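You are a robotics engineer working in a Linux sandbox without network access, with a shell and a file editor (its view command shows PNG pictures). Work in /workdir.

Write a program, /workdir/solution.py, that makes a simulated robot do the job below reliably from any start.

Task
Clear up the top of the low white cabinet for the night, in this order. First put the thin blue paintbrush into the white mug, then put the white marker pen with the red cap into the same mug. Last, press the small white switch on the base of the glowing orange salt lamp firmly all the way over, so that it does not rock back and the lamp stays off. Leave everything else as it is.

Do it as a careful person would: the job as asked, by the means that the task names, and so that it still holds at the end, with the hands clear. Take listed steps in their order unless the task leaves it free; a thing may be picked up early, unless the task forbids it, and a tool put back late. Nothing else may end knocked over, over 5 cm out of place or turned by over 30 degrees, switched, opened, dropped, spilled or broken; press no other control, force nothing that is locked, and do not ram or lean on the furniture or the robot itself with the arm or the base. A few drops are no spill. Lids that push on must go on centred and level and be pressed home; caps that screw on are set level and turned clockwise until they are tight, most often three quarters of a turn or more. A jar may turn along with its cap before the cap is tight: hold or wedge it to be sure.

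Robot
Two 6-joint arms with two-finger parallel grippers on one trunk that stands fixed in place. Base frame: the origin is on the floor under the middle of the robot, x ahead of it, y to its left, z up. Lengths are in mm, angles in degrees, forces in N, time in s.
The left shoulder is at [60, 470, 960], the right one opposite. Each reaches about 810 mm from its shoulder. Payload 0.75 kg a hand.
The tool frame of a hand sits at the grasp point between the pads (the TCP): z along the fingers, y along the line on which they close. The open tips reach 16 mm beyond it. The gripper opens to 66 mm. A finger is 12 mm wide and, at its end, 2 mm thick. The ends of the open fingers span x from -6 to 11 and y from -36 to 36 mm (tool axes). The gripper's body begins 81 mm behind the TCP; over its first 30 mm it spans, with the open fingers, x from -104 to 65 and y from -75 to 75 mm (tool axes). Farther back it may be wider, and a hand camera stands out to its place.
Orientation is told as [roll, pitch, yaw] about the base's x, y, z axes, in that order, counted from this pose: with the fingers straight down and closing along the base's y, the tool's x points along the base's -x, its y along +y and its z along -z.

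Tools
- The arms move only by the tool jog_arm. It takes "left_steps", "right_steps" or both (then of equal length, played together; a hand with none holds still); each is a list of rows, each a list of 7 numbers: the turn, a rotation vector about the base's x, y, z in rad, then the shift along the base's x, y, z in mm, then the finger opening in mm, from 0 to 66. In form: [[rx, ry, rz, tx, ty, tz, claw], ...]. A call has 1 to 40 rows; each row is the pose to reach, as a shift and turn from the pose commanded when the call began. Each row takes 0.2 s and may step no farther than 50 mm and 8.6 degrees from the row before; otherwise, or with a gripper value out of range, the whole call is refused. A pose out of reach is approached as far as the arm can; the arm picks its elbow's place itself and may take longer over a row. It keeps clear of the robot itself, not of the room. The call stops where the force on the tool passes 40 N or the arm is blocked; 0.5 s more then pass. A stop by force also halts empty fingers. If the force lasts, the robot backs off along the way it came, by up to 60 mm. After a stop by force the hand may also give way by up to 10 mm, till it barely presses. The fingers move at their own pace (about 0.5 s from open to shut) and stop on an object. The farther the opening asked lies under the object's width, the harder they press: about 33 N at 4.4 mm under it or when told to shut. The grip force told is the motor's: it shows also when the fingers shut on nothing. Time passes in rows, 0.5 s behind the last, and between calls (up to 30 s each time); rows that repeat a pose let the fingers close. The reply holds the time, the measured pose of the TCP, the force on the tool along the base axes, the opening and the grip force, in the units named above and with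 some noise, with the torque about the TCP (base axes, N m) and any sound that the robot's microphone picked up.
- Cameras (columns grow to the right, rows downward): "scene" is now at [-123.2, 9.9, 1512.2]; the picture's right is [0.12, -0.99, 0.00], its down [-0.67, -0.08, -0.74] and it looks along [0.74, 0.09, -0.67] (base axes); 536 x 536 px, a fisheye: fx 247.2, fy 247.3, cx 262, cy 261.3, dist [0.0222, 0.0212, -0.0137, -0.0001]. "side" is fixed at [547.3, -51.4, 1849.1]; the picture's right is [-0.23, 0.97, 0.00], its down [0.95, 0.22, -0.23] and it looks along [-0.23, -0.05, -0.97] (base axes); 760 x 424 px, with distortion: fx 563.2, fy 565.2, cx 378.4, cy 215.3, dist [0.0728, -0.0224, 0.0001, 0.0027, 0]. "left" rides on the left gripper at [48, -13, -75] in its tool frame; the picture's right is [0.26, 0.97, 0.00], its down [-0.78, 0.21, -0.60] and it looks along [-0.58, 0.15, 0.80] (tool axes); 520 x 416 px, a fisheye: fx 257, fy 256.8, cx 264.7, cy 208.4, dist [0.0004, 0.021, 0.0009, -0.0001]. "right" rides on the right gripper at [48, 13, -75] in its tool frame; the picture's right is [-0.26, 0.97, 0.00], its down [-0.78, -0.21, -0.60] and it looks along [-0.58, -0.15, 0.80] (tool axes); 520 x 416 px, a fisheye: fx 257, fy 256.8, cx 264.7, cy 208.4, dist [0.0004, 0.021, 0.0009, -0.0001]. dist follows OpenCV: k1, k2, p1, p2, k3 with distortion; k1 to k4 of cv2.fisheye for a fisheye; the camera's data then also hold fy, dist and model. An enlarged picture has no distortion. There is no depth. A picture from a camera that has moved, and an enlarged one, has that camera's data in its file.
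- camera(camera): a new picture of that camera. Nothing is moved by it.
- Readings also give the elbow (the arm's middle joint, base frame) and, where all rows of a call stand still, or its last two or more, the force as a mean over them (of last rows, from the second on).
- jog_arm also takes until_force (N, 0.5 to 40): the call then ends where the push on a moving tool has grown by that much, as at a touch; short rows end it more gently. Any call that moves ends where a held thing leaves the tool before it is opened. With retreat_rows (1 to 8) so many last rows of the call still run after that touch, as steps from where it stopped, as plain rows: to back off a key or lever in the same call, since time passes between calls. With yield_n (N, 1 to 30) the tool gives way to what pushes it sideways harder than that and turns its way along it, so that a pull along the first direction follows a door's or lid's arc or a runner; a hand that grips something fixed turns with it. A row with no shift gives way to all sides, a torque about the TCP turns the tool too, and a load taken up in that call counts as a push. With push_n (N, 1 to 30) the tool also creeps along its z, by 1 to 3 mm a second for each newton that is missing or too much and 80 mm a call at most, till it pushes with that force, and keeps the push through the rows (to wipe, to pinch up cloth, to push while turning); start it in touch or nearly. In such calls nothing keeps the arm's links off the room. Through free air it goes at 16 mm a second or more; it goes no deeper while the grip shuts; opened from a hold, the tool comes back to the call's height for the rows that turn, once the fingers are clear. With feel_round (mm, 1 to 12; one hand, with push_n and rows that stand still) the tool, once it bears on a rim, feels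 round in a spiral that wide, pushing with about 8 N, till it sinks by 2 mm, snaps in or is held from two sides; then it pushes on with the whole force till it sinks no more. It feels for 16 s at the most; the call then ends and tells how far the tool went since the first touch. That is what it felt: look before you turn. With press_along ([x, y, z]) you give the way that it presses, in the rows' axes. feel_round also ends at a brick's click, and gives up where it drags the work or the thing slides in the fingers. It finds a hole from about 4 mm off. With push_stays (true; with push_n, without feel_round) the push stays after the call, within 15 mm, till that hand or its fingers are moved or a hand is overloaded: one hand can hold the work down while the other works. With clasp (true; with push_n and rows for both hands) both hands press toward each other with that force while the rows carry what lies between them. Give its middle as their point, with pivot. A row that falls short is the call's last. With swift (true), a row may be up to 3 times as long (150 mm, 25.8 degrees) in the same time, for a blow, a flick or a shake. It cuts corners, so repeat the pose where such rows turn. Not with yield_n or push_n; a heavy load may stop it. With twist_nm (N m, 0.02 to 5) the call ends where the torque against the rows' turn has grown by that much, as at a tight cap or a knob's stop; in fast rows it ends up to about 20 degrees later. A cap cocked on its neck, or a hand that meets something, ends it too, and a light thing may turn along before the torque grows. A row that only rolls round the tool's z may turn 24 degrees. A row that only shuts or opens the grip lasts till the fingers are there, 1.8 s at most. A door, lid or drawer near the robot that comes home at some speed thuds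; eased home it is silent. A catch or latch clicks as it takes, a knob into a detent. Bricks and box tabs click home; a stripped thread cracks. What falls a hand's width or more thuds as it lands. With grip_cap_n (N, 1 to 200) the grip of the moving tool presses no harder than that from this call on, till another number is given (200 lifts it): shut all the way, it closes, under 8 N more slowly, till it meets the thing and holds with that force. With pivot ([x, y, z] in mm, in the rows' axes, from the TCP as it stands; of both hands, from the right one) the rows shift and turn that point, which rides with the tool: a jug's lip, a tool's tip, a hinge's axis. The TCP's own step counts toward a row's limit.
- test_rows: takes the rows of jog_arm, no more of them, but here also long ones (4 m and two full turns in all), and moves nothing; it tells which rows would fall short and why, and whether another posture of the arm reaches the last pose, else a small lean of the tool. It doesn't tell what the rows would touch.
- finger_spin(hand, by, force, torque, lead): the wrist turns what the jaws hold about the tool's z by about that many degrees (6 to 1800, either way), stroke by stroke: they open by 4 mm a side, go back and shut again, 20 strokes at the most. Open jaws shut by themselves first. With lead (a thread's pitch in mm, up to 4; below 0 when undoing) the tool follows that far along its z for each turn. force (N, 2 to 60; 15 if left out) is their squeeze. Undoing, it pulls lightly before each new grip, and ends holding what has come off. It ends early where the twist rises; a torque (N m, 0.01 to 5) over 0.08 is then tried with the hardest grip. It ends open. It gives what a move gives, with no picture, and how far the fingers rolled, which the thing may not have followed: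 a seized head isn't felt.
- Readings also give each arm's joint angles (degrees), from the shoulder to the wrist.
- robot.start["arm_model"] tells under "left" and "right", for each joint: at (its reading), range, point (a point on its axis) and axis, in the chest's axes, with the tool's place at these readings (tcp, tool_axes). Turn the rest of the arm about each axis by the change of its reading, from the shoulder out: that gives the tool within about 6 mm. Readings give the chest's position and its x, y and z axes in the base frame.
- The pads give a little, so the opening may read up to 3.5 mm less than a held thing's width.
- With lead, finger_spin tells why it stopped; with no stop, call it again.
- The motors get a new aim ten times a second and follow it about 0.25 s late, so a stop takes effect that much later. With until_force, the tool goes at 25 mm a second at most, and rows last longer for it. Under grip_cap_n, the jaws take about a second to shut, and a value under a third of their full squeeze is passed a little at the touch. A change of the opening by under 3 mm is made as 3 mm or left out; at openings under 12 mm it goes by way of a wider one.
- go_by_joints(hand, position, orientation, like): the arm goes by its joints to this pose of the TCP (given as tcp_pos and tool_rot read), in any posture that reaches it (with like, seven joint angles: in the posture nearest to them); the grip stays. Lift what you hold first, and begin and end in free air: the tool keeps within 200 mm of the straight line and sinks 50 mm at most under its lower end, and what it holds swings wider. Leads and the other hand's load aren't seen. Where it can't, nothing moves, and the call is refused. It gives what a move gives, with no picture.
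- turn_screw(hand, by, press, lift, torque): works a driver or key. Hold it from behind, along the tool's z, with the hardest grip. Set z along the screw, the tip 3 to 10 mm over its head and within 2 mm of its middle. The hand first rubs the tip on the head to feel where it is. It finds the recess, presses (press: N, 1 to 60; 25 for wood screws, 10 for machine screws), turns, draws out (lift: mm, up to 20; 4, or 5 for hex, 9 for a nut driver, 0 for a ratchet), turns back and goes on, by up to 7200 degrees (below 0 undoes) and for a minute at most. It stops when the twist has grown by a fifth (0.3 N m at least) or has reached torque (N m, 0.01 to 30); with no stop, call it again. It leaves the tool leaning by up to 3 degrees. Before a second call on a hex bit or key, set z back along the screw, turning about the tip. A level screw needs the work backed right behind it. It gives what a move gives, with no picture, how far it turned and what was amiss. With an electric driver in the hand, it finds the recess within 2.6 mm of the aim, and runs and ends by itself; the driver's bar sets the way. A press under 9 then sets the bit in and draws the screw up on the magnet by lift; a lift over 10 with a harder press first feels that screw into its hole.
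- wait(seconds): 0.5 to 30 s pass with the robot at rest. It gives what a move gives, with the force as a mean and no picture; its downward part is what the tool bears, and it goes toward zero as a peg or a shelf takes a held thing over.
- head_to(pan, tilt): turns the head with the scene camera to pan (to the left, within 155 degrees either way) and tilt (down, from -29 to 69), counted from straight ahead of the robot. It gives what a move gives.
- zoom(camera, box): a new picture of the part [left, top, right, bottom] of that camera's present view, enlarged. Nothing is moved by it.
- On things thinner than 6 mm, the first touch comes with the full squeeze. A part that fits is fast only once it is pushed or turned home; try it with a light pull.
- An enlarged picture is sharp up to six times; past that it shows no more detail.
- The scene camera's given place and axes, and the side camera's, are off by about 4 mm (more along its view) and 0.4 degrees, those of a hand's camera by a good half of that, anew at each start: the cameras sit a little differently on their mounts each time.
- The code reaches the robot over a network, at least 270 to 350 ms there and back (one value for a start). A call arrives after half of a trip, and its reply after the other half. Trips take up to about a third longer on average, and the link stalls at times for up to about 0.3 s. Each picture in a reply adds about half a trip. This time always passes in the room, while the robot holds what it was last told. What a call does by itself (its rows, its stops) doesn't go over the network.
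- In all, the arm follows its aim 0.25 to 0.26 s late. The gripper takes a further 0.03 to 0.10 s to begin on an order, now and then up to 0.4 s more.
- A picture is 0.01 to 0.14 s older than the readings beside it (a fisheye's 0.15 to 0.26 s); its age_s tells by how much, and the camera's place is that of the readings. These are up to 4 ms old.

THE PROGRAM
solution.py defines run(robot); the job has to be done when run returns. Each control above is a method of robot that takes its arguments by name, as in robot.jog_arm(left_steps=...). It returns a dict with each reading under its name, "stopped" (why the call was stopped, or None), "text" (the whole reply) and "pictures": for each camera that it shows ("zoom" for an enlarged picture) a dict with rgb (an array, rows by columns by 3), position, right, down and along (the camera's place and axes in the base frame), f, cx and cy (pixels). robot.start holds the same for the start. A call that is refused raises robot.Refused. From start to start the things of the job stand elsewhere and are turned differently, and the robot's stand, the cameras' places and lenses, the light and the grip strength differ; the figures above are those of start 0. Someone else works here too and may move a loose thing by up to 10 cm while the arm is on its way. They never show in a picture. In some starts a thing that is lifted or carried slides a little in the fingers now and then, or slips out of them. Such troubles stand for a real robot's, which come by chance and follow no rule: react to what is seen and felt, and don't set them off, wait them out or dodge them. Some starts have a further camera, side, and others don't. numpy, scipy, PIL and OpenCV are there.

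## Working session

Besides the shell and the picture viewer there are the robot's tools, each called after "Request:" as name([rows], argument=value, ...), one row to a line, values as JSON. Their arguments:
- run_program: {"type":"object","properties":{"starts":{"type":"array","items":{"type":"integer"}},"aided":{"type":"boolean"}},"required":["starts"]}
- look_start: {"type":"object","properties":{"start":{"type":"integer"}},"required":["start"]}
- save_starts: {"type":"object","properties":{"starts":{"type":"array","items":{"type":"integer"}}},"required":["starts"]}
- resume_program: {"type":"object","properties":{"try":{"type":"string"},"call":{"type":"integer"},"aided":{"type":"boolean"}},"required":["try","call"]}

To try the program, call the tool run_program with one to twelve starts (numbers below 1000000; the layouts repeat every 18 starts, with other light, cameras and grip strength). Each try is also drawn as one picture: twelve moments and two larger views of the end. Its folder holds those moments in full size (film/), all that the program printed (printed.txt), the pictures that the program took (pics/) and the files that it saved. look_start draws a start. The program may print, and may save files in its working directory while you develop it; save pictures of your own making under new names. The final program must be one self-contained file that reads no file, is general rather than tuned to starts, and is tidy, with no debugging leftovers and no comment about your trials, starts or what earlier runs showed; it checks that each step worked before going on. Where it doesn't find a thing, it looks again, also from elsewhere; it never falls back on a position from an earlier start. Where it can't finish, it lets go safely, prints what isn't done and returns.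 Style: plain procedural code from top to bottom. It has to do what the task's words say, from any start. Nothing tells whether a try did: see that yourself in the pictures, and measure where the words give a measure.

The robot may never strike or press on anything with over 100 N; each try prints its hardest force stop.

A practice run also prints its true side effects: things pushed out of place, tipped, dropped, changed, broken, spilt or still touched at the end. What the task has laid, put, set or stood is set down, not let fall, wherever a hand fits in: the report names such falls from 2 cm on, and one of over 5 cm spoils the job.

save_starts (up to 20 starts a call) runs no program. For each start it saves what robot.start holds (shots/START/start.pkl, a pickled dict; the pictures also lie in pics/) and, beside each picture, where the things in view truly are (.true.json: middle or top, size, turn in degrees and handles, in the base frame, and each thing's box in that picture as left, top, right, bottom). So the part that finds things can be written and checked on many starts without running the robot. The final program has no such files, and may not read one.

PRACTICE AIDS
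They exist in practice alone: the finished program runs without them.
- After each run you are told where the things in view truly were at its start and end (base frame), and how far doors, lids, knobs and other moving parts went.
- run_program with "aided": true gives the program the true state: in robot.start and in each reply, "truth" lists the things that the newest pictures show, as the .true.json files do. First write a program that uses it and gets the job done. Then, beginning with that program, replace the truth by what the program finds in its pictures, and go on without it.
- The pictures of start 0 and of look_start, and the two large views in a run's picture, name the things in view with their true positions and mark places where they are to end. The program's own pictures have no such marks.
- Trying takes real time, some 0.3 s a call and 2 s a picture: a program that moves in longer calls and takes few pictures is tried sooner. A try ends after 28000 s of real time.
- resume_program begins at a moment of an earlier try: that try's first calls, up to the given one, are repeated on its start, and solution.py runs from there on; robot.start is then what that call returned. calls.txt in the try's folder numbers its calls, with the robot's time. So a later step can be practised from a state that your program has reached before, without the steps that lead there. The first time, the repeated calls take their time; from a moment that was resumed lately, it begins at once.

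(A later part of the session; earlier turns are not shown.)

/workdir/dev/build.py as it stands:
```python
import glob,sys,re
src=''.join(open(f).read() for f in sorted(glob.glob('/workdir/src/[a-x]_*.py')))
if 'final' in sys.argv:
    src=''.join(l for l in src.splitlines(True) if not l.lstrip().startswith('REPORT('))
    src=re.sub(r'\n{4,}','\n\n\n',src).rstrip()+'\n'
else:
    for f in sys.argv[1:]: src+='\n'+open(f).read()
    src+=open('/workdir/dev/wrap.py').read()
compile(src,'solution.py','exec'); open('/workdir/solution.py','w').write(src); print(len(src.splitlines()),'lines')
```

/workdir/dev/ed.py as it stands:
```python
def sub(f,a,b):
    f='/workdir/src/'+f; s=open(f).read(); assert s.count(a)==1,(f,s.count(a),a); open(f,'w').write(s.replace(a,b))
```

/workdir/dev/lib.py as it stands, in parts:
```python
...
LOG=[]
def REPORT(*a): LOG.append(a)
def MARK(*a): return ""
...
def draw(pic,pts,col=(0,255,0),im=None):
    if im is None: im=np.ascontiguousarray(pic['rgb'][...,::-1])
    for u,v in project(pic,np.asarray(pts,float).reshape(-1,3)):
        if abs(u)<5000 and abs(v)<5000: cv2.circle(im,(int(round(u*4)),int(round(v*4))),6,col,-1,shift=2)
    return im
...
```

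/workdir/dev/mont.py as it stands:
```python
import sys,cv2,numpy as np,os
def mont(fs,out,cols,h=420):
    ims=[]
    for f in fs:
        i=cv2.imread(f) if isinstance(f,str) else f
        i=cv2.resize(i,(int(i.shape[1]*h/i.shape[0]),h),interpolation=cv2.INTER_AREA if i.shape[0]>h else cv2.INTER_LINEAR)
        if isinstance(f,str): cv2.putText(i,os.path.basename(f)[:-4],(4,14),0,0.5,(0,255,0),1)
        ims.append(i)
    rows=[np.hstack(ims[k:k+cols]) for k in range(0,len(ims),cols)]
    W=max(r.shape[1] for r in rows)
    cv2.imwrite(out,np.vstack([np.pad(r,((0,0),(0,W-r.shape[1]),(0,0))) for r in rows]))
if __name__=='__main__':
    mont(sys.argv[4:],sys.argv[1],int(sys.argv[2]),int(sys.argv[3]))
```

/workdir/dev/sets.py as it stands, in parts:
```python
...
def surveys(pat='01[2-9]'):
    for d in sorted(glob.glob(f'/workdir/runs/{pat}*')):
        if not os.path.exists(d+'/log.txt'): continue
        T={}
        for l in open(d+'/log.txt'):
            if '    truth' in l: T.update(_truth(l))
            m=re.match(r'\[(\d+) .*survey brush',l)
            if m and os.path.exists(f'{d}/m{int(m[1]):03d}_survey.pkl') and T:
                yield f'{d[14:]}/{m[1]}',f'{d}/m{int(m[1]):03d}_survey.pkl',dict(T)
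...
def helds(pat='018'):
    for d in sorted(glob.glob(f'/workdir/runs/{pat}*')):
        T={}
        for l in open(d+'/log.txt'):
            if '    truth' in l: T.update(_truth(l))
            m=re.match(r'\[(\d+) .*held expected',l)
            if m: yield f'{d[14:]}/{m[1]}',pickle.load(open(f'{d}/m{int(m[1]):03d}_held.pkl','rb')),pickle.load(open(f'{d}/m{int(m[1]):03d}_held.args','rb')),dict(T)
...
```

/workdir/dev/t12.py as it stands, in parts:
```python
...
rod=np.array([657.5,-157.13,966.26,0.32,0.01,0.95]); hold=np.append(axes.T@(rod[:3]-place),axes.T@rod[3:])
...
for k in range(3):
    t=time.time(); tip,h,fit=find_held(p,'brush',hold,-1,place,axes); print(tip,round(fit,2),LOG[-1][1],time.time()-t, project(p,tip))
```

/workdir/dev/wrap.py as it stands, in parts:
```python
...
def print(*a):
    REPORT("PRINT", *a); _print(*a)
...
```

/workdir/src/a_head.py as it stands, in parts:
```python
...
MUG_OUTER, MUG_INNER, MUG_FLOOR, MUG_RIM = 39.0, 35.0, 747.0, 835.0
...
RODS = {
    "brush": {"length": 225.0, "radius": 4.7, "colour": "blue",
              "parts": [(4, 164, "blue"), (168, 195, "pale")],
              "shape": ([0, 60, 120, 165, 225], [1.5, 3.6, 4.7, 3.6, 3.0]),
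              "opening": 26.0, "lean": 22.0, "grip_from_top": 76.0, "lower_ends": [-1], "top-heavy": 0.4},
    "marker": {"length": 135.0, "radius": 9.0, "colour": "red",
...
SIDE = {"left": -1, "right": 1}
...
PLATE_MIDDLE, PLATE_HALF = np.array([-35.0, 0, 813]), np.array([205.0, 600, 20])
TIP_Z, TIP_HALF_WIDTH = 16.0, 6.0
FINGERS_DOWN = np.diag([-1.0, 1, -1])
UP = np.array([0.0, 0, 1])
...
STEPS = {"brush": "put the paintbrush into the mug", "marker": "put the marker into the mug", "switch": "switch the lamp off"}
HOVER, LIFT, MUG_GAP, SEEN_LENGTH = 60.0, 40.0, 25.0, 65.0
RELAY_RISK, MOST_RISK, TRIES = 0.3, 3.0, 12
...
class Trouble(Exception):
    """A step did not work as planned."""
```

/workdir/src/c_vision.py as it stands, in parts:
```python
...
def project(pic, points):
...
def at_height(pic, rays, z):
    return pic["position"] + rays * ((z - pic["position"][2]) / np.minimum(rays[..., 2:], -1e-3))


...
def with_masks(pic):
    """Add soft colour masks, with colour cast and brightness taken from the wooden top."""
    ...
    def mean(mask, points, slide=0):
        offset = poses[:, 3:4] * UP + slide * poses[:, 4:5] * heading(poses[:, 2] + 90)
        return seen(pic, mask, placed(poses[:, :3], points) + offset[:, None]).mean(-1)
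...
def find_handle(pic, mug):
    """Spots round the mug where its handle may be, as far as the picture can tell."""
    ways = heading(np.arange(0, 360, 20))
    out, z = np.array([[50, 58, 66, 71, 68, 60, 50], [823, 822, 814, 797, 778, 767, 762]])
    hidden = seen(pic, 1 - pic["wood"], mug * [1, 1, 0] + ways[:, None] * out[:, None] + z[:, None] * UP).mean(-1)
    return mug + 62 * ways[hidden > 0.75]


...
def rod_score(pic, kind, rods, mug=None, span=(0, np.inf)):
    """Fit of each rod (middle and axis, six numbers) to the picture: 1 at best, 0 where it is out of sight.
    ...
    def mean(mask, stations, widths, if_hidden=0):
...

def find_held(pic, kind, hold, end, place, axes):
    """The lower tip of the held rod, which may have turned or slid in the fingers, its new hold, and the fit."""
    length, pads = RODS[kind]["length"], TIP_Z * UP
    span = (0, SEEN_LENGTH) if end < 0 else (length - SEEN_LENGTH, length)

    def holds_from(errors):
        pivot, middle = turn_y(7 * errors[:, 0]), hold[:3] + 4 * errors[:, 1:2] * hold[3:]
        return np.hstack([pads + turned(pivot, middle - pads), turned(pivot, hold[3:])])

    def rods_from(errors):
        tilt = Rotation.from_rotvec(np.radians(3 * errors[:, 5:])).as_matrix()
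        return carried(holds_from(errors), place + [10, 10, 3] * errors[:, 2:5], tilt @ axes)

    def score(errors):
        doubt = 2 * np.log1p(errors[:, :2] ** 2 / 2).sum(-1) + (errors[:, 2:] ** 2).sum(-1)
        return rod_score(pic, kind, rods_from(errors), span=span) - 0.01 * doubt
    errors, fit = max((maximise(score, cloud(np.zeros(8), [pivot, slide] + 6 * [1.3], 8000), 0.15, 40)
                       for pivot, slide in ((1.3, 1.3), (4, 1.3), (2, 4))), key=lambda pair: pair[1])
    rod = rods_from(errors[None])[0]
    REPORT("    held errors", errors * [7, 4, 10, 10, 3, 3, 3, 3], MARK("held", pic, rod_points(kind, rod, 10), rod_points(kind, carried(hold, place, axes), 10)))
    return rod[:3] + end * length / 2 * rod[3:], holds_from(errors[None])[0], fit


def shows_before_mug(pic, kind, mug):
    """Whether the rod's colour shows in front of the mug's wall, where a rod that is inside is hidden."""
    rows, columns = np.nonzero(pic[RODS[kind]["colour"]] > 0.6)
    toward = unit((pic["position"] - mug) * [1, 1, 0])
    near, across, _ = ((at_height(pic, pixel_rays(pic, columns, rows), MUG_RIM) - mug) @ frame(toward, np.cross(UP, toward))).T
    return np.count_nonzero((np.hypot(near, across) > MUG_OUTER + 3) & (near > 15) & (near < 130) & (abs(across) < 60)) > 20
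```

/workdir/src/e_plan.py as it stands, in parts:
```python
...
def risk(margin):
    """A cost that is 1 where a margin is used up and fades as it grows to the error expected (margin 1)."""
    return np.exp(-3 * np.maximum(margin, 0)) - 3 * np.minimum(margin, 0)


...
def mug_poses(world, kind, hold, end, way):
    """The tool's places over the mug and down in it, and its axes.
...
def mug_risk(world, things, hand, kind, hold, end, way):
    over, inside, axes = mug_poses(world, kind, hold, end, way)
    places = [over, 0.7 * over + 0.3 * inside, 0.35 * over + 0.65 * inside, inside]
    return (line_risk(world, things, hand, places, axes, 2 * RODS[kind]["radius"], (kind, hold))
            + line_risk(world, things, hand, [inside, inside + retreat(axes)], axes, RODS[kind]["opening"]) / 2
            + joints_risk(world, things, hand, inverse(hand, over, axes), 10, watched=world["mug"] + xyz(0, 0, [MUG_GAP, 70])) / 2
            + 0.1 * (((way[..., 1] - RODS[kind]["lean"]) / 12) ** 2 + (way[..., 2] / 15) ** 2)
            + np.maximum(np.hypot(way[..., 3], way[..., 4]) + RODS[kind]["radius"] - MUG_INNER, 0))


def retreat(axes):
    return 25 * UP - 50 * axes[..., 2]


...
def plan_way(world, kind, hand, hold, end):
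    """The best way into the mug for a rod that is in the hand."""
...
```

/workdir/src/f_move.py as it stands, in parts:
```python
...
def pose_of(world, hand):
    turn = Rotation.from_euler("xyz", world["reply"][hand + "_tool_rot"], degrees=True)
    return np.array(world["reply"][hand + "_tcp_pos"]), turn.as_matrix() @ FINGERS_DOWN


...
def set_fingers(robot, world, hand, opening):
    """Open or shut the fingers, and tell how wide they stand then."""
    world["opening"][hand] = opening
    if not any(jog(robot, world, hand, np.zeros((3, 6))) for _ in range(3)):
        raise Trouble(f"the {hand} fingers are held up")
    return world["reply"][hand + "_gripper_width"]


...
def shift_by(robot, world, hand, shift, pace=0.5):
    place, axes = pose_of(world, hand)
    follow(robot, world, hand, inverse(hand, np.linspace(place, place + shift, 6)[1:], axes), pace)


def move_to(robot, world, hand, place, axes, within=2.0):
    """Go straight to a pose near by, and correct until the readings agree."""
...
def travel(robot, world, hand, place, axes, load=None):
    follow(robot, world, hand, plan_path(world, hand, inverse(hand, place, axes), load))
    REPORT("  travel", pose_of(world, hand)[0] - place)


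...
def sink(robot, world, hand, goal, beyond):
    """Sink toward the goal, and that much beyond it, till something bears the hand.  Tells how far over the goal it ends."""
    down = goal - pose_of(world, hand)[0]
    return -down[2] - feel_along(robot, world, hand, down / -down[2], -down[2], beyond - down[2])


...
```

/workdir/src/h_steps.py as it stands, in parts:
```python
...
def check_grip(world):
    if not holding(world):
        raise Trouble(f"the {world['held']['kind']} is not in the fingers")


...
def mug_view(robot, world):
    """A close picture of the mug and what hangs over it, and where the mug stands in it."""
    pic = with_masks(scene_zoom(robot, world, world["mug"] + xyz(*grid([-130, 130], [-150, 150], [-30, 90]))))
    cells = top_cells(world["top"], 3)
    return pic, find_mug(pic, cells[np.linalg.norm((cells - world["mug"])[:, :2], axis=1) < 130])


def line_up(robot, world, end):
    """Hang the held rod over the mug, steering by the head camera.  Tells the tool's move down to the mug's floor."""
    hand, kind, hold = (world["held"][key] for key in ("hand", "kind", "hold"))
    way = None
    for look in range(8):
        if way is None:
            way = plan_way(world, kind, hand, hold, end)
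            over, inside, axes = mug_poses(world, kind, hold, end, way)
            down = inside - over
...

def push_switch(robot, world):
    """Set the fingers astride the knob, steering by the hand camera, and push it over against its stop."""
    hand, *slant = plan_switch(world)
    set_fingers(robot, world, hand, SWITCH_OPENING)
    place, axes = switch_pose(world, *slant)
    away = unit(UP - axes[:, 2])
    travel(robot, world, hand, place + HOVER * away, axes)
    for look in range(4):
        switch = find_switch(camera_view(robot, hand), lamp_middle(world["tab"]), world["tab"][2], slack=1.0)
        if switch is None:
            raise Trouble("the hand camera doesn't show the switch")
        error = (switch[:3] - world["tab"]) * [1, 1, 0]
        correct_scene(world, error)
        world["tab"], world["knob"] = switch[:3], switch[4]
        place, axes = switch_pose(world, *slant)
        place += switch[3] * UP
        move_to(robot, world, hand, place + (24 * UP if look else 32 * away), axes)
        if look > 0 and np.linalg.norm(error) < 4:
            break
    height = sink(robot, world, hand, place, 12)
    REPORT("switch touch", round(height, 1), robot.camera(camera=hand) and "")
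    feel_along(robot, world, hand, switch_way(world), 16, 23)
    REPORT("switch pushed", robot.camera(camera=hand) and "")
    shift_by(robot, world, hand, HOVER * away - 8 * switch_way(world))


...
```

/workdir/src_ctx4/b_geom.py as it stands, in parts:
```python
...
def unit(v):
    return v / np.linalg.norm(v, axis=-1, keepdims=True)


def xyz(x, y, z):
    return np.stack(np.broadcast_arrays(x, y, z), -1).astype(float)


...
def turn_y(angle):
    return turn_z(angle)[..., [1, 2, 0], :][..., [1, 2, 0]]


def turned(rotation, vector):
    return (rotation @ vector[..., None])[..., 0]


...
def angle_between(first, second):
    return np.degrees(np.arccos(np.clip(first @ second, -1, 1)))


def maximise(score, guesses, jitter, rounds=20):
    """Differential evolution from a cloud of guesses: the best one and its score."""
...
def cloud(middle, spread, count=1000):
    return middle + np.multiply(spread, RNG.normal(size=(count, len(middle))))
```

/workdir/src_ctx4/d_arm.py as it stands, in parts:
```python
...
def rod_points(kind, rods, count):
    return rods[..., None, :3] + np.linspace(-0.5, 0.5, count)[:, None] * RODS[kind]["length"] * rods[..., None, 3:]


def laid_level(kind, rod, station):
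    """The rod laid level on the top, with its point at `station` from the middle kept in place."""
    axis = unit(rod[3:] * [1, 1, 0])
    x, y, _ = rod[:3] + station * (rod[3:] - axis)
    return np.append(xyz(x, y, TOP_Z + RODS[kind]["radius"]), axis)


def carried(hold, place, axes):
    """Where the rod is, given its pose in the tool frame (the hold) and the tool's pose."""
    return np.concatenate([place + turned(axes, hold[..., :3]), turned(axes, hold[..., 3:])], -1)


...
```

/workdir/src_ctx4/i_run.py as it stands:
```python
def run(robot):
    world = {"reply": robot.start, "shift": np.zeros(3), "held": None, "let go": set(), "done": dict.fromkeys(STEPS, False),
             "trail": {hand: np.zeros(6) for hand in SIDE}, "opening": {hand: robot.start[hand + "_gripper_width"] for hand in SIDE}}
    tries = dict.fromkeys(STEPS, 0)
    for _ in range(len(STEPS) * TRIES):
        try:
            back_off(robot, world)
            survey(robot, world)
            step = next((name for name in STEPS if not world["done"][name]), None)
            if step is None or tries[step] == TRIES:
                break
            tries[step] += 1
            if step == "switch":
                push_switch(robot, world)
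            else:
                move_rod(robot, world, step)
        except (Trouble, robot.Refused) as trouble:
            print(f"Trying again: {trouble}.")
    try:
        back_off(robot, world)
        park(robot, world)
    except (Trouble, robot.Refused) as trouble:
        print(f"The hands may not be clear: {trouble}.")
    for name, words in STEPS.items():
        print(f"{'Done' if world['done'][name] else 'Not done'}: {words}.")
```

View /workdir/v/a.png

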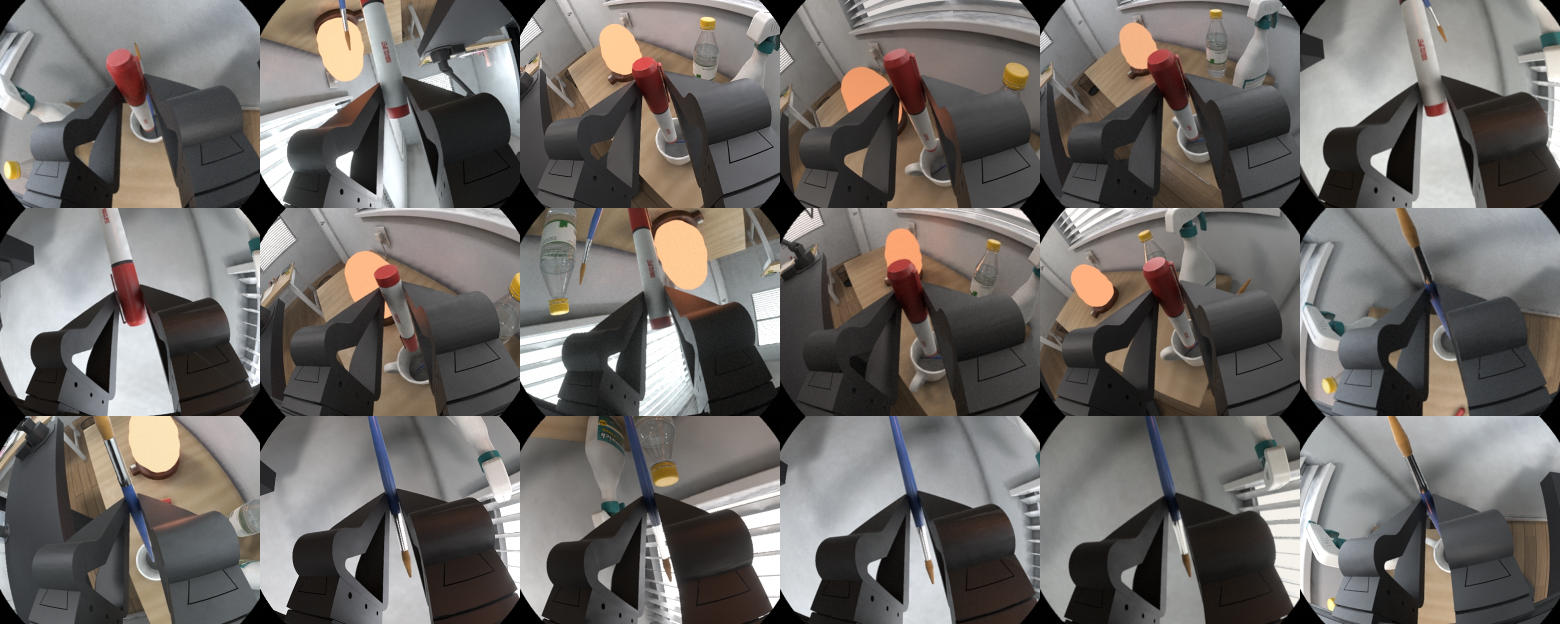

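```bash
cd /workdir && grep -h "in mug" runs/018*/log.txt | awk '{print $6}' | tr '\n' ' '; cat > dev/t14.py <<'EOF'
exec(open('/workdir/dev/lib.py').read()); exec(open('/workdir/dev/sets.py').read())
R=[]
for name,p,(kind,hold,end,place,axes),T in helds(sys.argv[1] if len(sys.argv)>1 else '018'):
    t=T['art brush' if kind=='brush' else 'marker pen'][0]; p=with_masks(p); e=carried(hold,place,axes)
    tip,h,fit=find_held(p,kind,hold,end,place,axes); zt=t[2]+end*RODS[kind]['length']/2*e[5]
    et=e[:3]+end*RODS[kind]['length']/2*e[3:]; ray=unit(tip-p['position']); at=at_height(p,ray,et[2]); way=unit(ray*[1,1,0])
    R.append(((at-et)@way,zt-et[2],kind=='marker',np.degrees(np.arcsin(axes[2,2])),-np.degrees(np.arcsin(ray[2]))))
R=np.array(R); print(); print(R[::2].T)
k=np.polyfit(R[:,0],R[:,1],1); print(k*10,R[:,1].std(),(R[:,1]-np.polyval(k,R[:,0])).std(),abs(R[:,1]-np.polyval(k,R[:,0])).max())
EOF
python3 dev/t14.py
```

```text
-0.8 -18.0 -6.3 -22.4 14.8 2.0 6.1 -17.9 -1.5 -12.0 -1.8 68.0 61.6 -7.8 -0.5 -16.1 -3.0 -1.8 -4.4 -7.7 0.3 -3.7 4.3 -9.9 
[[  4.9   6.6 -15.5 -15.4 -39.9 -25.7  14.  -13.   42.4   0.6   7.7   0.6 -25.8  -3.6   6.7 -10.8   3.2  -7.8  22.5 -15.5 -13.4  25.5  -3.2  18.2]
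 [  3.2  14.1   2.9   2.4  -9.2 -14.8   4.3  -8.9  19.    0.2  10.4   3.9  -1.3   0.7   3.   -3.1   1.   -1.1   8.4  -0.6  -5.9  12.5  -1.9  10.1]
 [  0.    1.    0.    0.    1.    0.    1.    0.    1.    0.    1.    0.    1.    1.    0.    1.    0.    1.    0.    1.    0.    1.    0.    1. ]
 [-42.5 -33.3 -36.6 -36.8 -27.2 -38.9 -19.7 -38.4 -12.6 -39.7 -18.8 -37.  -16.7 -27.5 -37.1 -28.2 -40.  -18.  -51.9 -37.3 -39.4 -15.4 -41.1 -20. ]
 [ 40.1  40.1  47.6  47.7  47.6  44.3  44.9  40.4  38.   40.6  41.   43.2  43.3  43.2  42.6  43.3  40.2  40.8  39.2  40.6  47.   45.9  39.1  39.2]]
[ 3.5 28.5] 7.73371679943677 4.182724482655178 9.267142437850914
```

```bash
cd /workdir && python3 - <<'EOF'
exec(open('/workdir/dev/ed.py').read())
s=open('/workdir/src/c_vision.py').read()
a=s.index('def find_held('); b=s.index('def shows_before_mug')
s=s[:a]+'''def find_held(pic, kind, hold, end, place, axes):
    """The line of sight to the held rod's lower tip, the hold as the rod has turned in the fingers, and the fit."""
    length, pads = RODS[kind]["length"], TIP_Z * UP
    span = (0, SEEN_LENGTH) if end < 0 else (length - SEEN_LENGTH, length)

    def holds_from(errors):
        pivot = turn_y(7 * errors[:, 0])
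        return np.hstack([pads + turned(pivot, hold[:3] - pads), turned(pivot, hold[3:])])

    def rods_from(errors):
        tilt = Rotation.from_rotvec(np.radians(3 * errors[:, 4:])).as_matrix()
        return carried(holds_from(errors), place + 10 * errors[:, 1:4], tilt @ axes)

    def score(errors):
        doubt = 2 * np.log1p(errors[:, 0] ** 2 / 2) + (errors[:, 1:] ** 2).sum(-1)
        return rod_score(pic, kind, rods_from(errors), span=span) - 0.01 * doubt
    errors, fit = max((maximise(score, cloud(np.zeros(7), [spread] + 6 * [1.3], 8000), 0.15, 40) for spread in (1.3, 4)),
                      key=lambda pair: pair[1])
    REPORT("    held errors", errors * [7, 10, 10, 10, 3, 3, 3], MARK("held", pic, rod_points(kind, rods_from(errors[None])[0], 10), rod_points(kind, carried(hold, place, axes), 10)))
    return lower_tip(kind, rods_from(errors[None])[0], end) - pic["position"], holds_from(errors[None])[0], fit


def place_on_sight(pic, sight, expected):
    """The likeliest place on a line of sight: what shows higher up than expected is partly higher, partly farther off."""
    farther = (at_height(pic, sight, expected[2]) - expected) @ unit(sight * [1, 1, 0])
    return at_height(pic, sight, expected[2] + np.clip(0.35 * farther + 3, -12, 15))


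'''+s[b:]
open('/workdir/src/c_vision.py','w').write(s)
sub('d_arm.py','''def laid_level(''','''def lower_tip(kind, rod, end):
    return rod[:3] + end * RODS[kind]["length"] / 2 * rod[3:]


def laid_level(''')
sub('e_plan.py','''    places = [over, 0.7 * over + 0.3 * inside, 0.35 * over + 0.65 * inside, inside]
''','''    places = [over, 0.7 * over + 0.3 * inside, 0.35 * over + 0.65 * inside, inside]
    sight = unit(world["mug"][:2] - world["wide"]["position"][:2])
    stray = np.maximum(*(np.linalg.norm(way[..., 3:] + depth * sight, axis=-1) for depth in (-DEPTH_DOUBT, DEPTH_DOUBT)))
''')
sub('e_plan.py','''            + np.maximum(np.hypot(way[..., 3], way[..., 4]) + RODS[kind]["radius"] - MUG_INNER, 0))''',
'''            + risk((MUG_INNER - RODS[kind]["radius"] - stray) / 6))''')
sub('a_head.py','HOVER, LIFT, MUG_GAP, SEEN_LENGTH = 60.0, 40.0, 25.0, 65.0','HOVER, LIFT, MUG_GAP, SEEN_LENGTH, DEPTH_DOUBT = 60.0, 40.0, 25.0, 65.0, 11.0')
sub('a_head.py','TIP_Z, TIP_HALF_WIDTH = 16.0, 6.0','TIP_Z, TIP_HALF_WIDTH, FULL_OPENING = 16.0, 6.0, 66.0')
sub('i_run.py','{hand: robot.start[hand + "_gripper_width"] for hand in SIDE}','dict.fromkeys(SIDE, FULL_OPENING)')
s=open('/workdir/src/h_steps.py').read()
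a=s.index('def line_up('); b=s.index('def push_switch')
s=s[:a]+'''def line_up(robot, world, end, way, higher):
    """Hang the held rod over the mug, steering by the head camera; its tip is that much higher than it seems.

    Tells the way into the mug, which is planned anew where there is none or the mug or the rod has moved.
    """
    held = world["held"]
    hand, kind = held["hand"], held["kind"]
    for _ in range(10):
        if way is None:
            way = plan_way(world, kind, hand, held["hold"], end)
            over, _, axes = mug_poses(world, kind, held["hold"], end, way)
            travel(robot, world, hand, over + 20 * UP, axes, (kind, held["hold"]))
            move_to(robot, world, hand, over, axes, 3)
        check_grip(world)
        pic, mug = mug_view(robot, world)
        REPORT("mug moved", None if mug is None else mug - world["mug"])
        if mug is None:
            raise Trouble("the mug is no longer to be seen")
        if np.linalg.norm(mug - world["mug"]) > 15:
            world["mug"], world["handle"], way = mug, find_handle(pic, mug), None
            continue
        place, axes = pose_of(world, hand)
        sight, turned_hold, fit = find_held(pic, kind, held["hold"], end, place, axes)
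        tip = place_on_sight(pic, sight, lower_tip(kind, carried(held["hold"], place, axes), end))
        error = mug + xyz(*way[3:], MUG_GAP) - at_height(pic, sight, tip[2] + higher)
        REPORT("held", "expected", carried(held["hold"], place, axes), "fit", round(fit, 2), "tip error", error)
        if fit < 0.25:
            raise Trouble(f"the {kind} is not to be seen in the hand")
        if angle_between(turned_hold[3:], held["hold"][3:]) > 18:
            held["hold"], way = turned_hold, None
            continue
        move_to(robot, world, hand, place + error, axes, 3)
        if np.linalg.norm(error[:2]) < 8:
            return way
    raise Trouble(f"the {kind} won't line up with the mug")


def stand_in_mug(robot, world, end):
    """Set the held rod on the mug's floor, and let go once it is felt and seen to be inside."""
    held, way, higher = world["held"], None, 0.0
    hand, kind = held["hand"], held["kind"]
    for _ in range(3):
        way = line_up(robot, world, end, way, higher)
        planned_over, planned_inside, _ = mug_poses(world, kind, held["hold"], end, way)
        over, axes = pose_of(world, hand)
        height = sink(robot, world, hand, over + planned_inside - planned_over, 22)
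        pic, mug = mug_view(robot, world)
        REPORT("in mug", round(height, 1), mug)
        moved = mug is not None and np.linalg.norm(mug - world["mug"]) > 20
        if height < 25 and not moved and not shows_before_mug(pic, kind, world["mug"]):
            world["held"], world["rods"][kind] = None, carried(held["hold"], *pose_of(world, hand))
            world["let go"].add(kind)
            set_fingers(robot, world, hand, RODS[kind]["opening"])
            shift_by(robot, world, hand, retreat(axes))
            return
        move_to(robot, world, hand, over, axes, 5)
        touched = MUG_RIM if height > 55 else MUG_FLOOR
        higher = np.clip(higher + touched - MUG_FLOOR - height, -25, 25)
    raise Trouble(f"the {kind} won't go into the mug")


'''+s[b:]
open('/workdir/src/h_steps.py','w').write(s)
EOF
cat > dev/t13.py <<'EOF'
exec(open('/workdir/dev/lib.py').read()); exec(open('/workdir/dev/sets.py').read())
out={'brush':[],'marker':[]}
for name,p,(kind,hold,end,place,axes),T in helds(sys.argv[1] if len(sys.argv)>1 else '018'):
    t=T['art brush' if kind=='brush' else 'marker pen'][0]; p=with_masks(p); e=carried(hold,place,axes)
    sight,h,fit=find_held(p,kind,hold,end,place,axes); zt=t[2]+end*RODS[kind]['length']/2*e[5]; tip=place_on_sight(p,sight,lower_tip(kind,e,end))
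    out[kind].append((tip[2]-zt,e[2]-t[2],fit,LOG[-1][1][0]))
    if abs(tip[2]-zt)>7 or fit<0.6 or abs(LOG[-1][1][0])>9: print(name,kind,end,round(fit,2),'fit z err',round(tip[2]-zt,1),'expected-truth',e[:3]-t,LOG[-1][1])
for k,o in out.items(): o=np.array(o); print(k,len(o),'mean',o.mean(0),'sd',o.std(0))
EOF
python3 dev/t13.py; sed -i 's/tip,h,fit=find_held/tip,h,fit=find_held/; s/project(p,tip))/project(p,p["position"]+tip))/' dev/t12.py; python3 dev/t12.py
```

```text
018_start29/124 marker -1 0.7 fit z err -9.1 expected-truth [ -2.3  -2.3 -14.4] [ 6.7  3.4 10.8 -7.3  0.4 -6.4  0.1]
018_start29/127 marker -1 0.54 fit z err -7.4 expected-truth [ -1.3  -2.1 -14.1] [-1.6  5.7  1.7  5.3  0.4 -1.1 -0.2]
018_start32/114 brush -1 0.94 fit z err 8.1 expected-truth [ 7.6 -2.9 15.3] [  1.  -13.2   1.8 -12.9  -0.3   1.8   0.2]
018_start32/117 brush -1 0.96 fit z err 8.8 expected-truth [ 6.4 -2.9 14.8] [  3.2 -10.6  -0.7  -7.8  -0.4   3.    1. ]
018_start33/72 brush -1 0.97 fit z err 7.4 expected-truth [ 1.7 13.5  8.9] [-1.7 -7.1 -4.  -6.1 -1.9  1.9  0.3]
018_start33/130 marker -1 0.66 fit z err -4.0 expected-truth [-14.8   8.2 -19. ] [11.3  5.2 -8.9  2.1 -6.3 -7.8 -2. ]
018_start33/133 marker -1 0.62 fit z err -4.1 expected-truth [-15.6   8.4 -19.1] [ 10.3   3.8 -10.9   3.8  -5.7  -7.1  -1.4]
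018_start36/125 marker -1 0.68 fit z err 2.2 expected-truth [-2.6 -4.3  2.4] [-10.   -4.6  11.7 -21.8  -0.5  -7.6  -0. ]
brush 21 mean [2.1 0.9 1.  0.1] sd [4.2 6.3 0.  2. ]
marker 26 mean [-1.5 -4.6  0.8  1.6] sd [3.4 7.9 0.1 4.8]
[ 795.9 -143.3 -644.7] 0.85 [21.3  1.3 -2.9  6.5  4.2 -0.3 -0.4] 0.1061544418334961 [198.1 230.3]
[ 805.6 -145.  -652.7] 0.85 [25.5 -2.  -0.7 -2.3  2.1 -1.2  0.5] 0.08848810195922852 [197.9 230.3]
[ 805.8 -144.9 -652.8] 0.85 [27.  -2.  -1.1 -2.2  2.2  0.1  0. ] 0.10433030128479004 [197.7 230.3]
```

```bash
cd /workdir && cat > dev/t15.py <<'EOF'
exec(open('/workdir/dev/lib.py').read()); exec(open('/workdir/dev/sets.py').read())
ims=[]
for name,p,(kind,hold,end,place,axes),T in helds(sys.argv[1] if len(sys.argv)>1 else '018'):
    p=with_masks(p); r=[find_held(p,kind,hold,end,place,axes) for k in range(6)]
    px=np.array([project(p,p['position']+x[0]) for x in r])
    if np.ptp(px,axis=0).max()>4:
        print(name,kind,end,np.ptp(px,axis=0),[round(float(x[2]),2) for x in r])
        im=draw(p,[p['position']+x[0] for x in r]); u,v=px.mean(0).astype(int); ims.append(im[max(v-130,0):v+60,max(u-95,0):u+95])
if ims: mont(ims,'v/a.png',5,300)
EOF
python3 dev/t15.py
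```

```text
018_start30/71 brush -1 [ 3.6 15.3] [0.87, 0.89, 0.89, 0.73, 0.88, 0.89]
018_start30/74 brush -1 [ 3.6 15.8] [0.9, 0.9, 0.73, 0.9, 0.9, 0.89]
```

View /workdir/v/a.png

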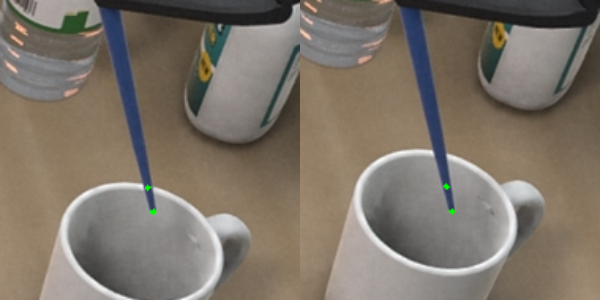

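```bash
cd /workdir && python3 - <<'EOF'
exec(open('/workdir/dev/ed.py').read())
sub('c_vision.py','for spread in (1.3, 4))','for spread in (1, 1.5, 2.5, 4))')
EOF
cat > dev/sum.py <<'EOF'
import sys,glob,re
"""sum.py PREFIX: unusual events of a batch"""
for d in sorted(glob.glob('/workdir/runs/'+sys.argv[1]+'*')):
    ev=[]; ins=[]; low=[]
    for l in open(d+'/log.txt'):
        n=l[1:].split()[0] if l[0]=='[' else ''
        if 'Trying again' in l: ev.append(n+':'+l.split('again: ')[1][:45].strip())
        elif 'TEXT' in l and re.search('stopped in|thud|reach',l): ev.append(n+':'+('FORCE' if 'force on' in l else 'SLIP' if 'left the tool' in l else 'THUD' if 'thud' in l else l[l.index('TEXT'):][:80].strip()))
        elif 'in mug' in l: ins.append(l.split('in mug ')[1].split()[0])
        elif ' path ' in l and float(l.split('worst ')[1].split()[0])>0.6: low.append(n+':worst'+l.split('worst ')[1].split()[0])
        elif 'plan {' in l and float(re.search(r"risk': (?:np.float64\()?([\d.]+)",l)[1])>1.3: low.append(n+':risk'+re.search(r"risk': (?:np.float64\()?([\d.]{4})",l)[1])
        elif ' look ' in l and float(l.split()[-1])<0.4: low.append(n+':look'+l.split()[-1])
        elif 'held expected' in l and float(l.split('fit ')[1].split()[0])<0.5: low.append(n+':held'+l.split('fit ')[1].split()[0])
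        elif 'held errors' in l and abs(float(l.split('[')[2].split()[0]))>12: low.append(n+':pivot'+l.split('[')[2].split()[0])
        elif '] grip ' in l and abs(float(l.split('height ')[1].split()[0]))>8: low.append(n+':grip'+l.split('height ')[1].strip())
        elif 'Traceback' in l: ev.append('CRASH')
    print(d[14:],ins,*ev,'|',*low)
EOF
python3 dev/sum.py 018 | cut -c1-200; python3 dev/build.py
```

```text
018_start29 ['-0.8', '-18.0'] |
018_start30 ['-6.3', '-22.4'] |
018_start32 ['14.8', '2.0'] 50:the brush has been moved. 230:FORCE |
018_start33 ['6.1', '-17.9'] |
018_start34 ['-1.5', '-12.0'] 46:the brush has been moved. | 46:look0.34
018_start35 ['-1.8', '68.0', '61.6', '-7.8'] 140:the marker didn't go into the mug. 191:the marker didn't go into the mug. 298:FORCE |
018_start36 ['-0.5', '-16.1'] |
018_start37 ['-3.0', '-1.8'] 14:the brush has been moved. |
018_start38 ['-4.4', '-7.7'] 116:the marker has been moved. | 9:risk1.36
018_start39 ['0.3', '-3.7'] |
018_start40 [] 0:66.1 is not a number from 0 to 66. 0:66.1 is not a number from 0 to 66. 0:66.1 is not a number from 0 to 66. 0:66.1 is not a number from 0 to 66. 0:66.1 is not a number from 0 to 66. 
018_start41 ['4.3', '-9.9'] |
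1298 lines
```

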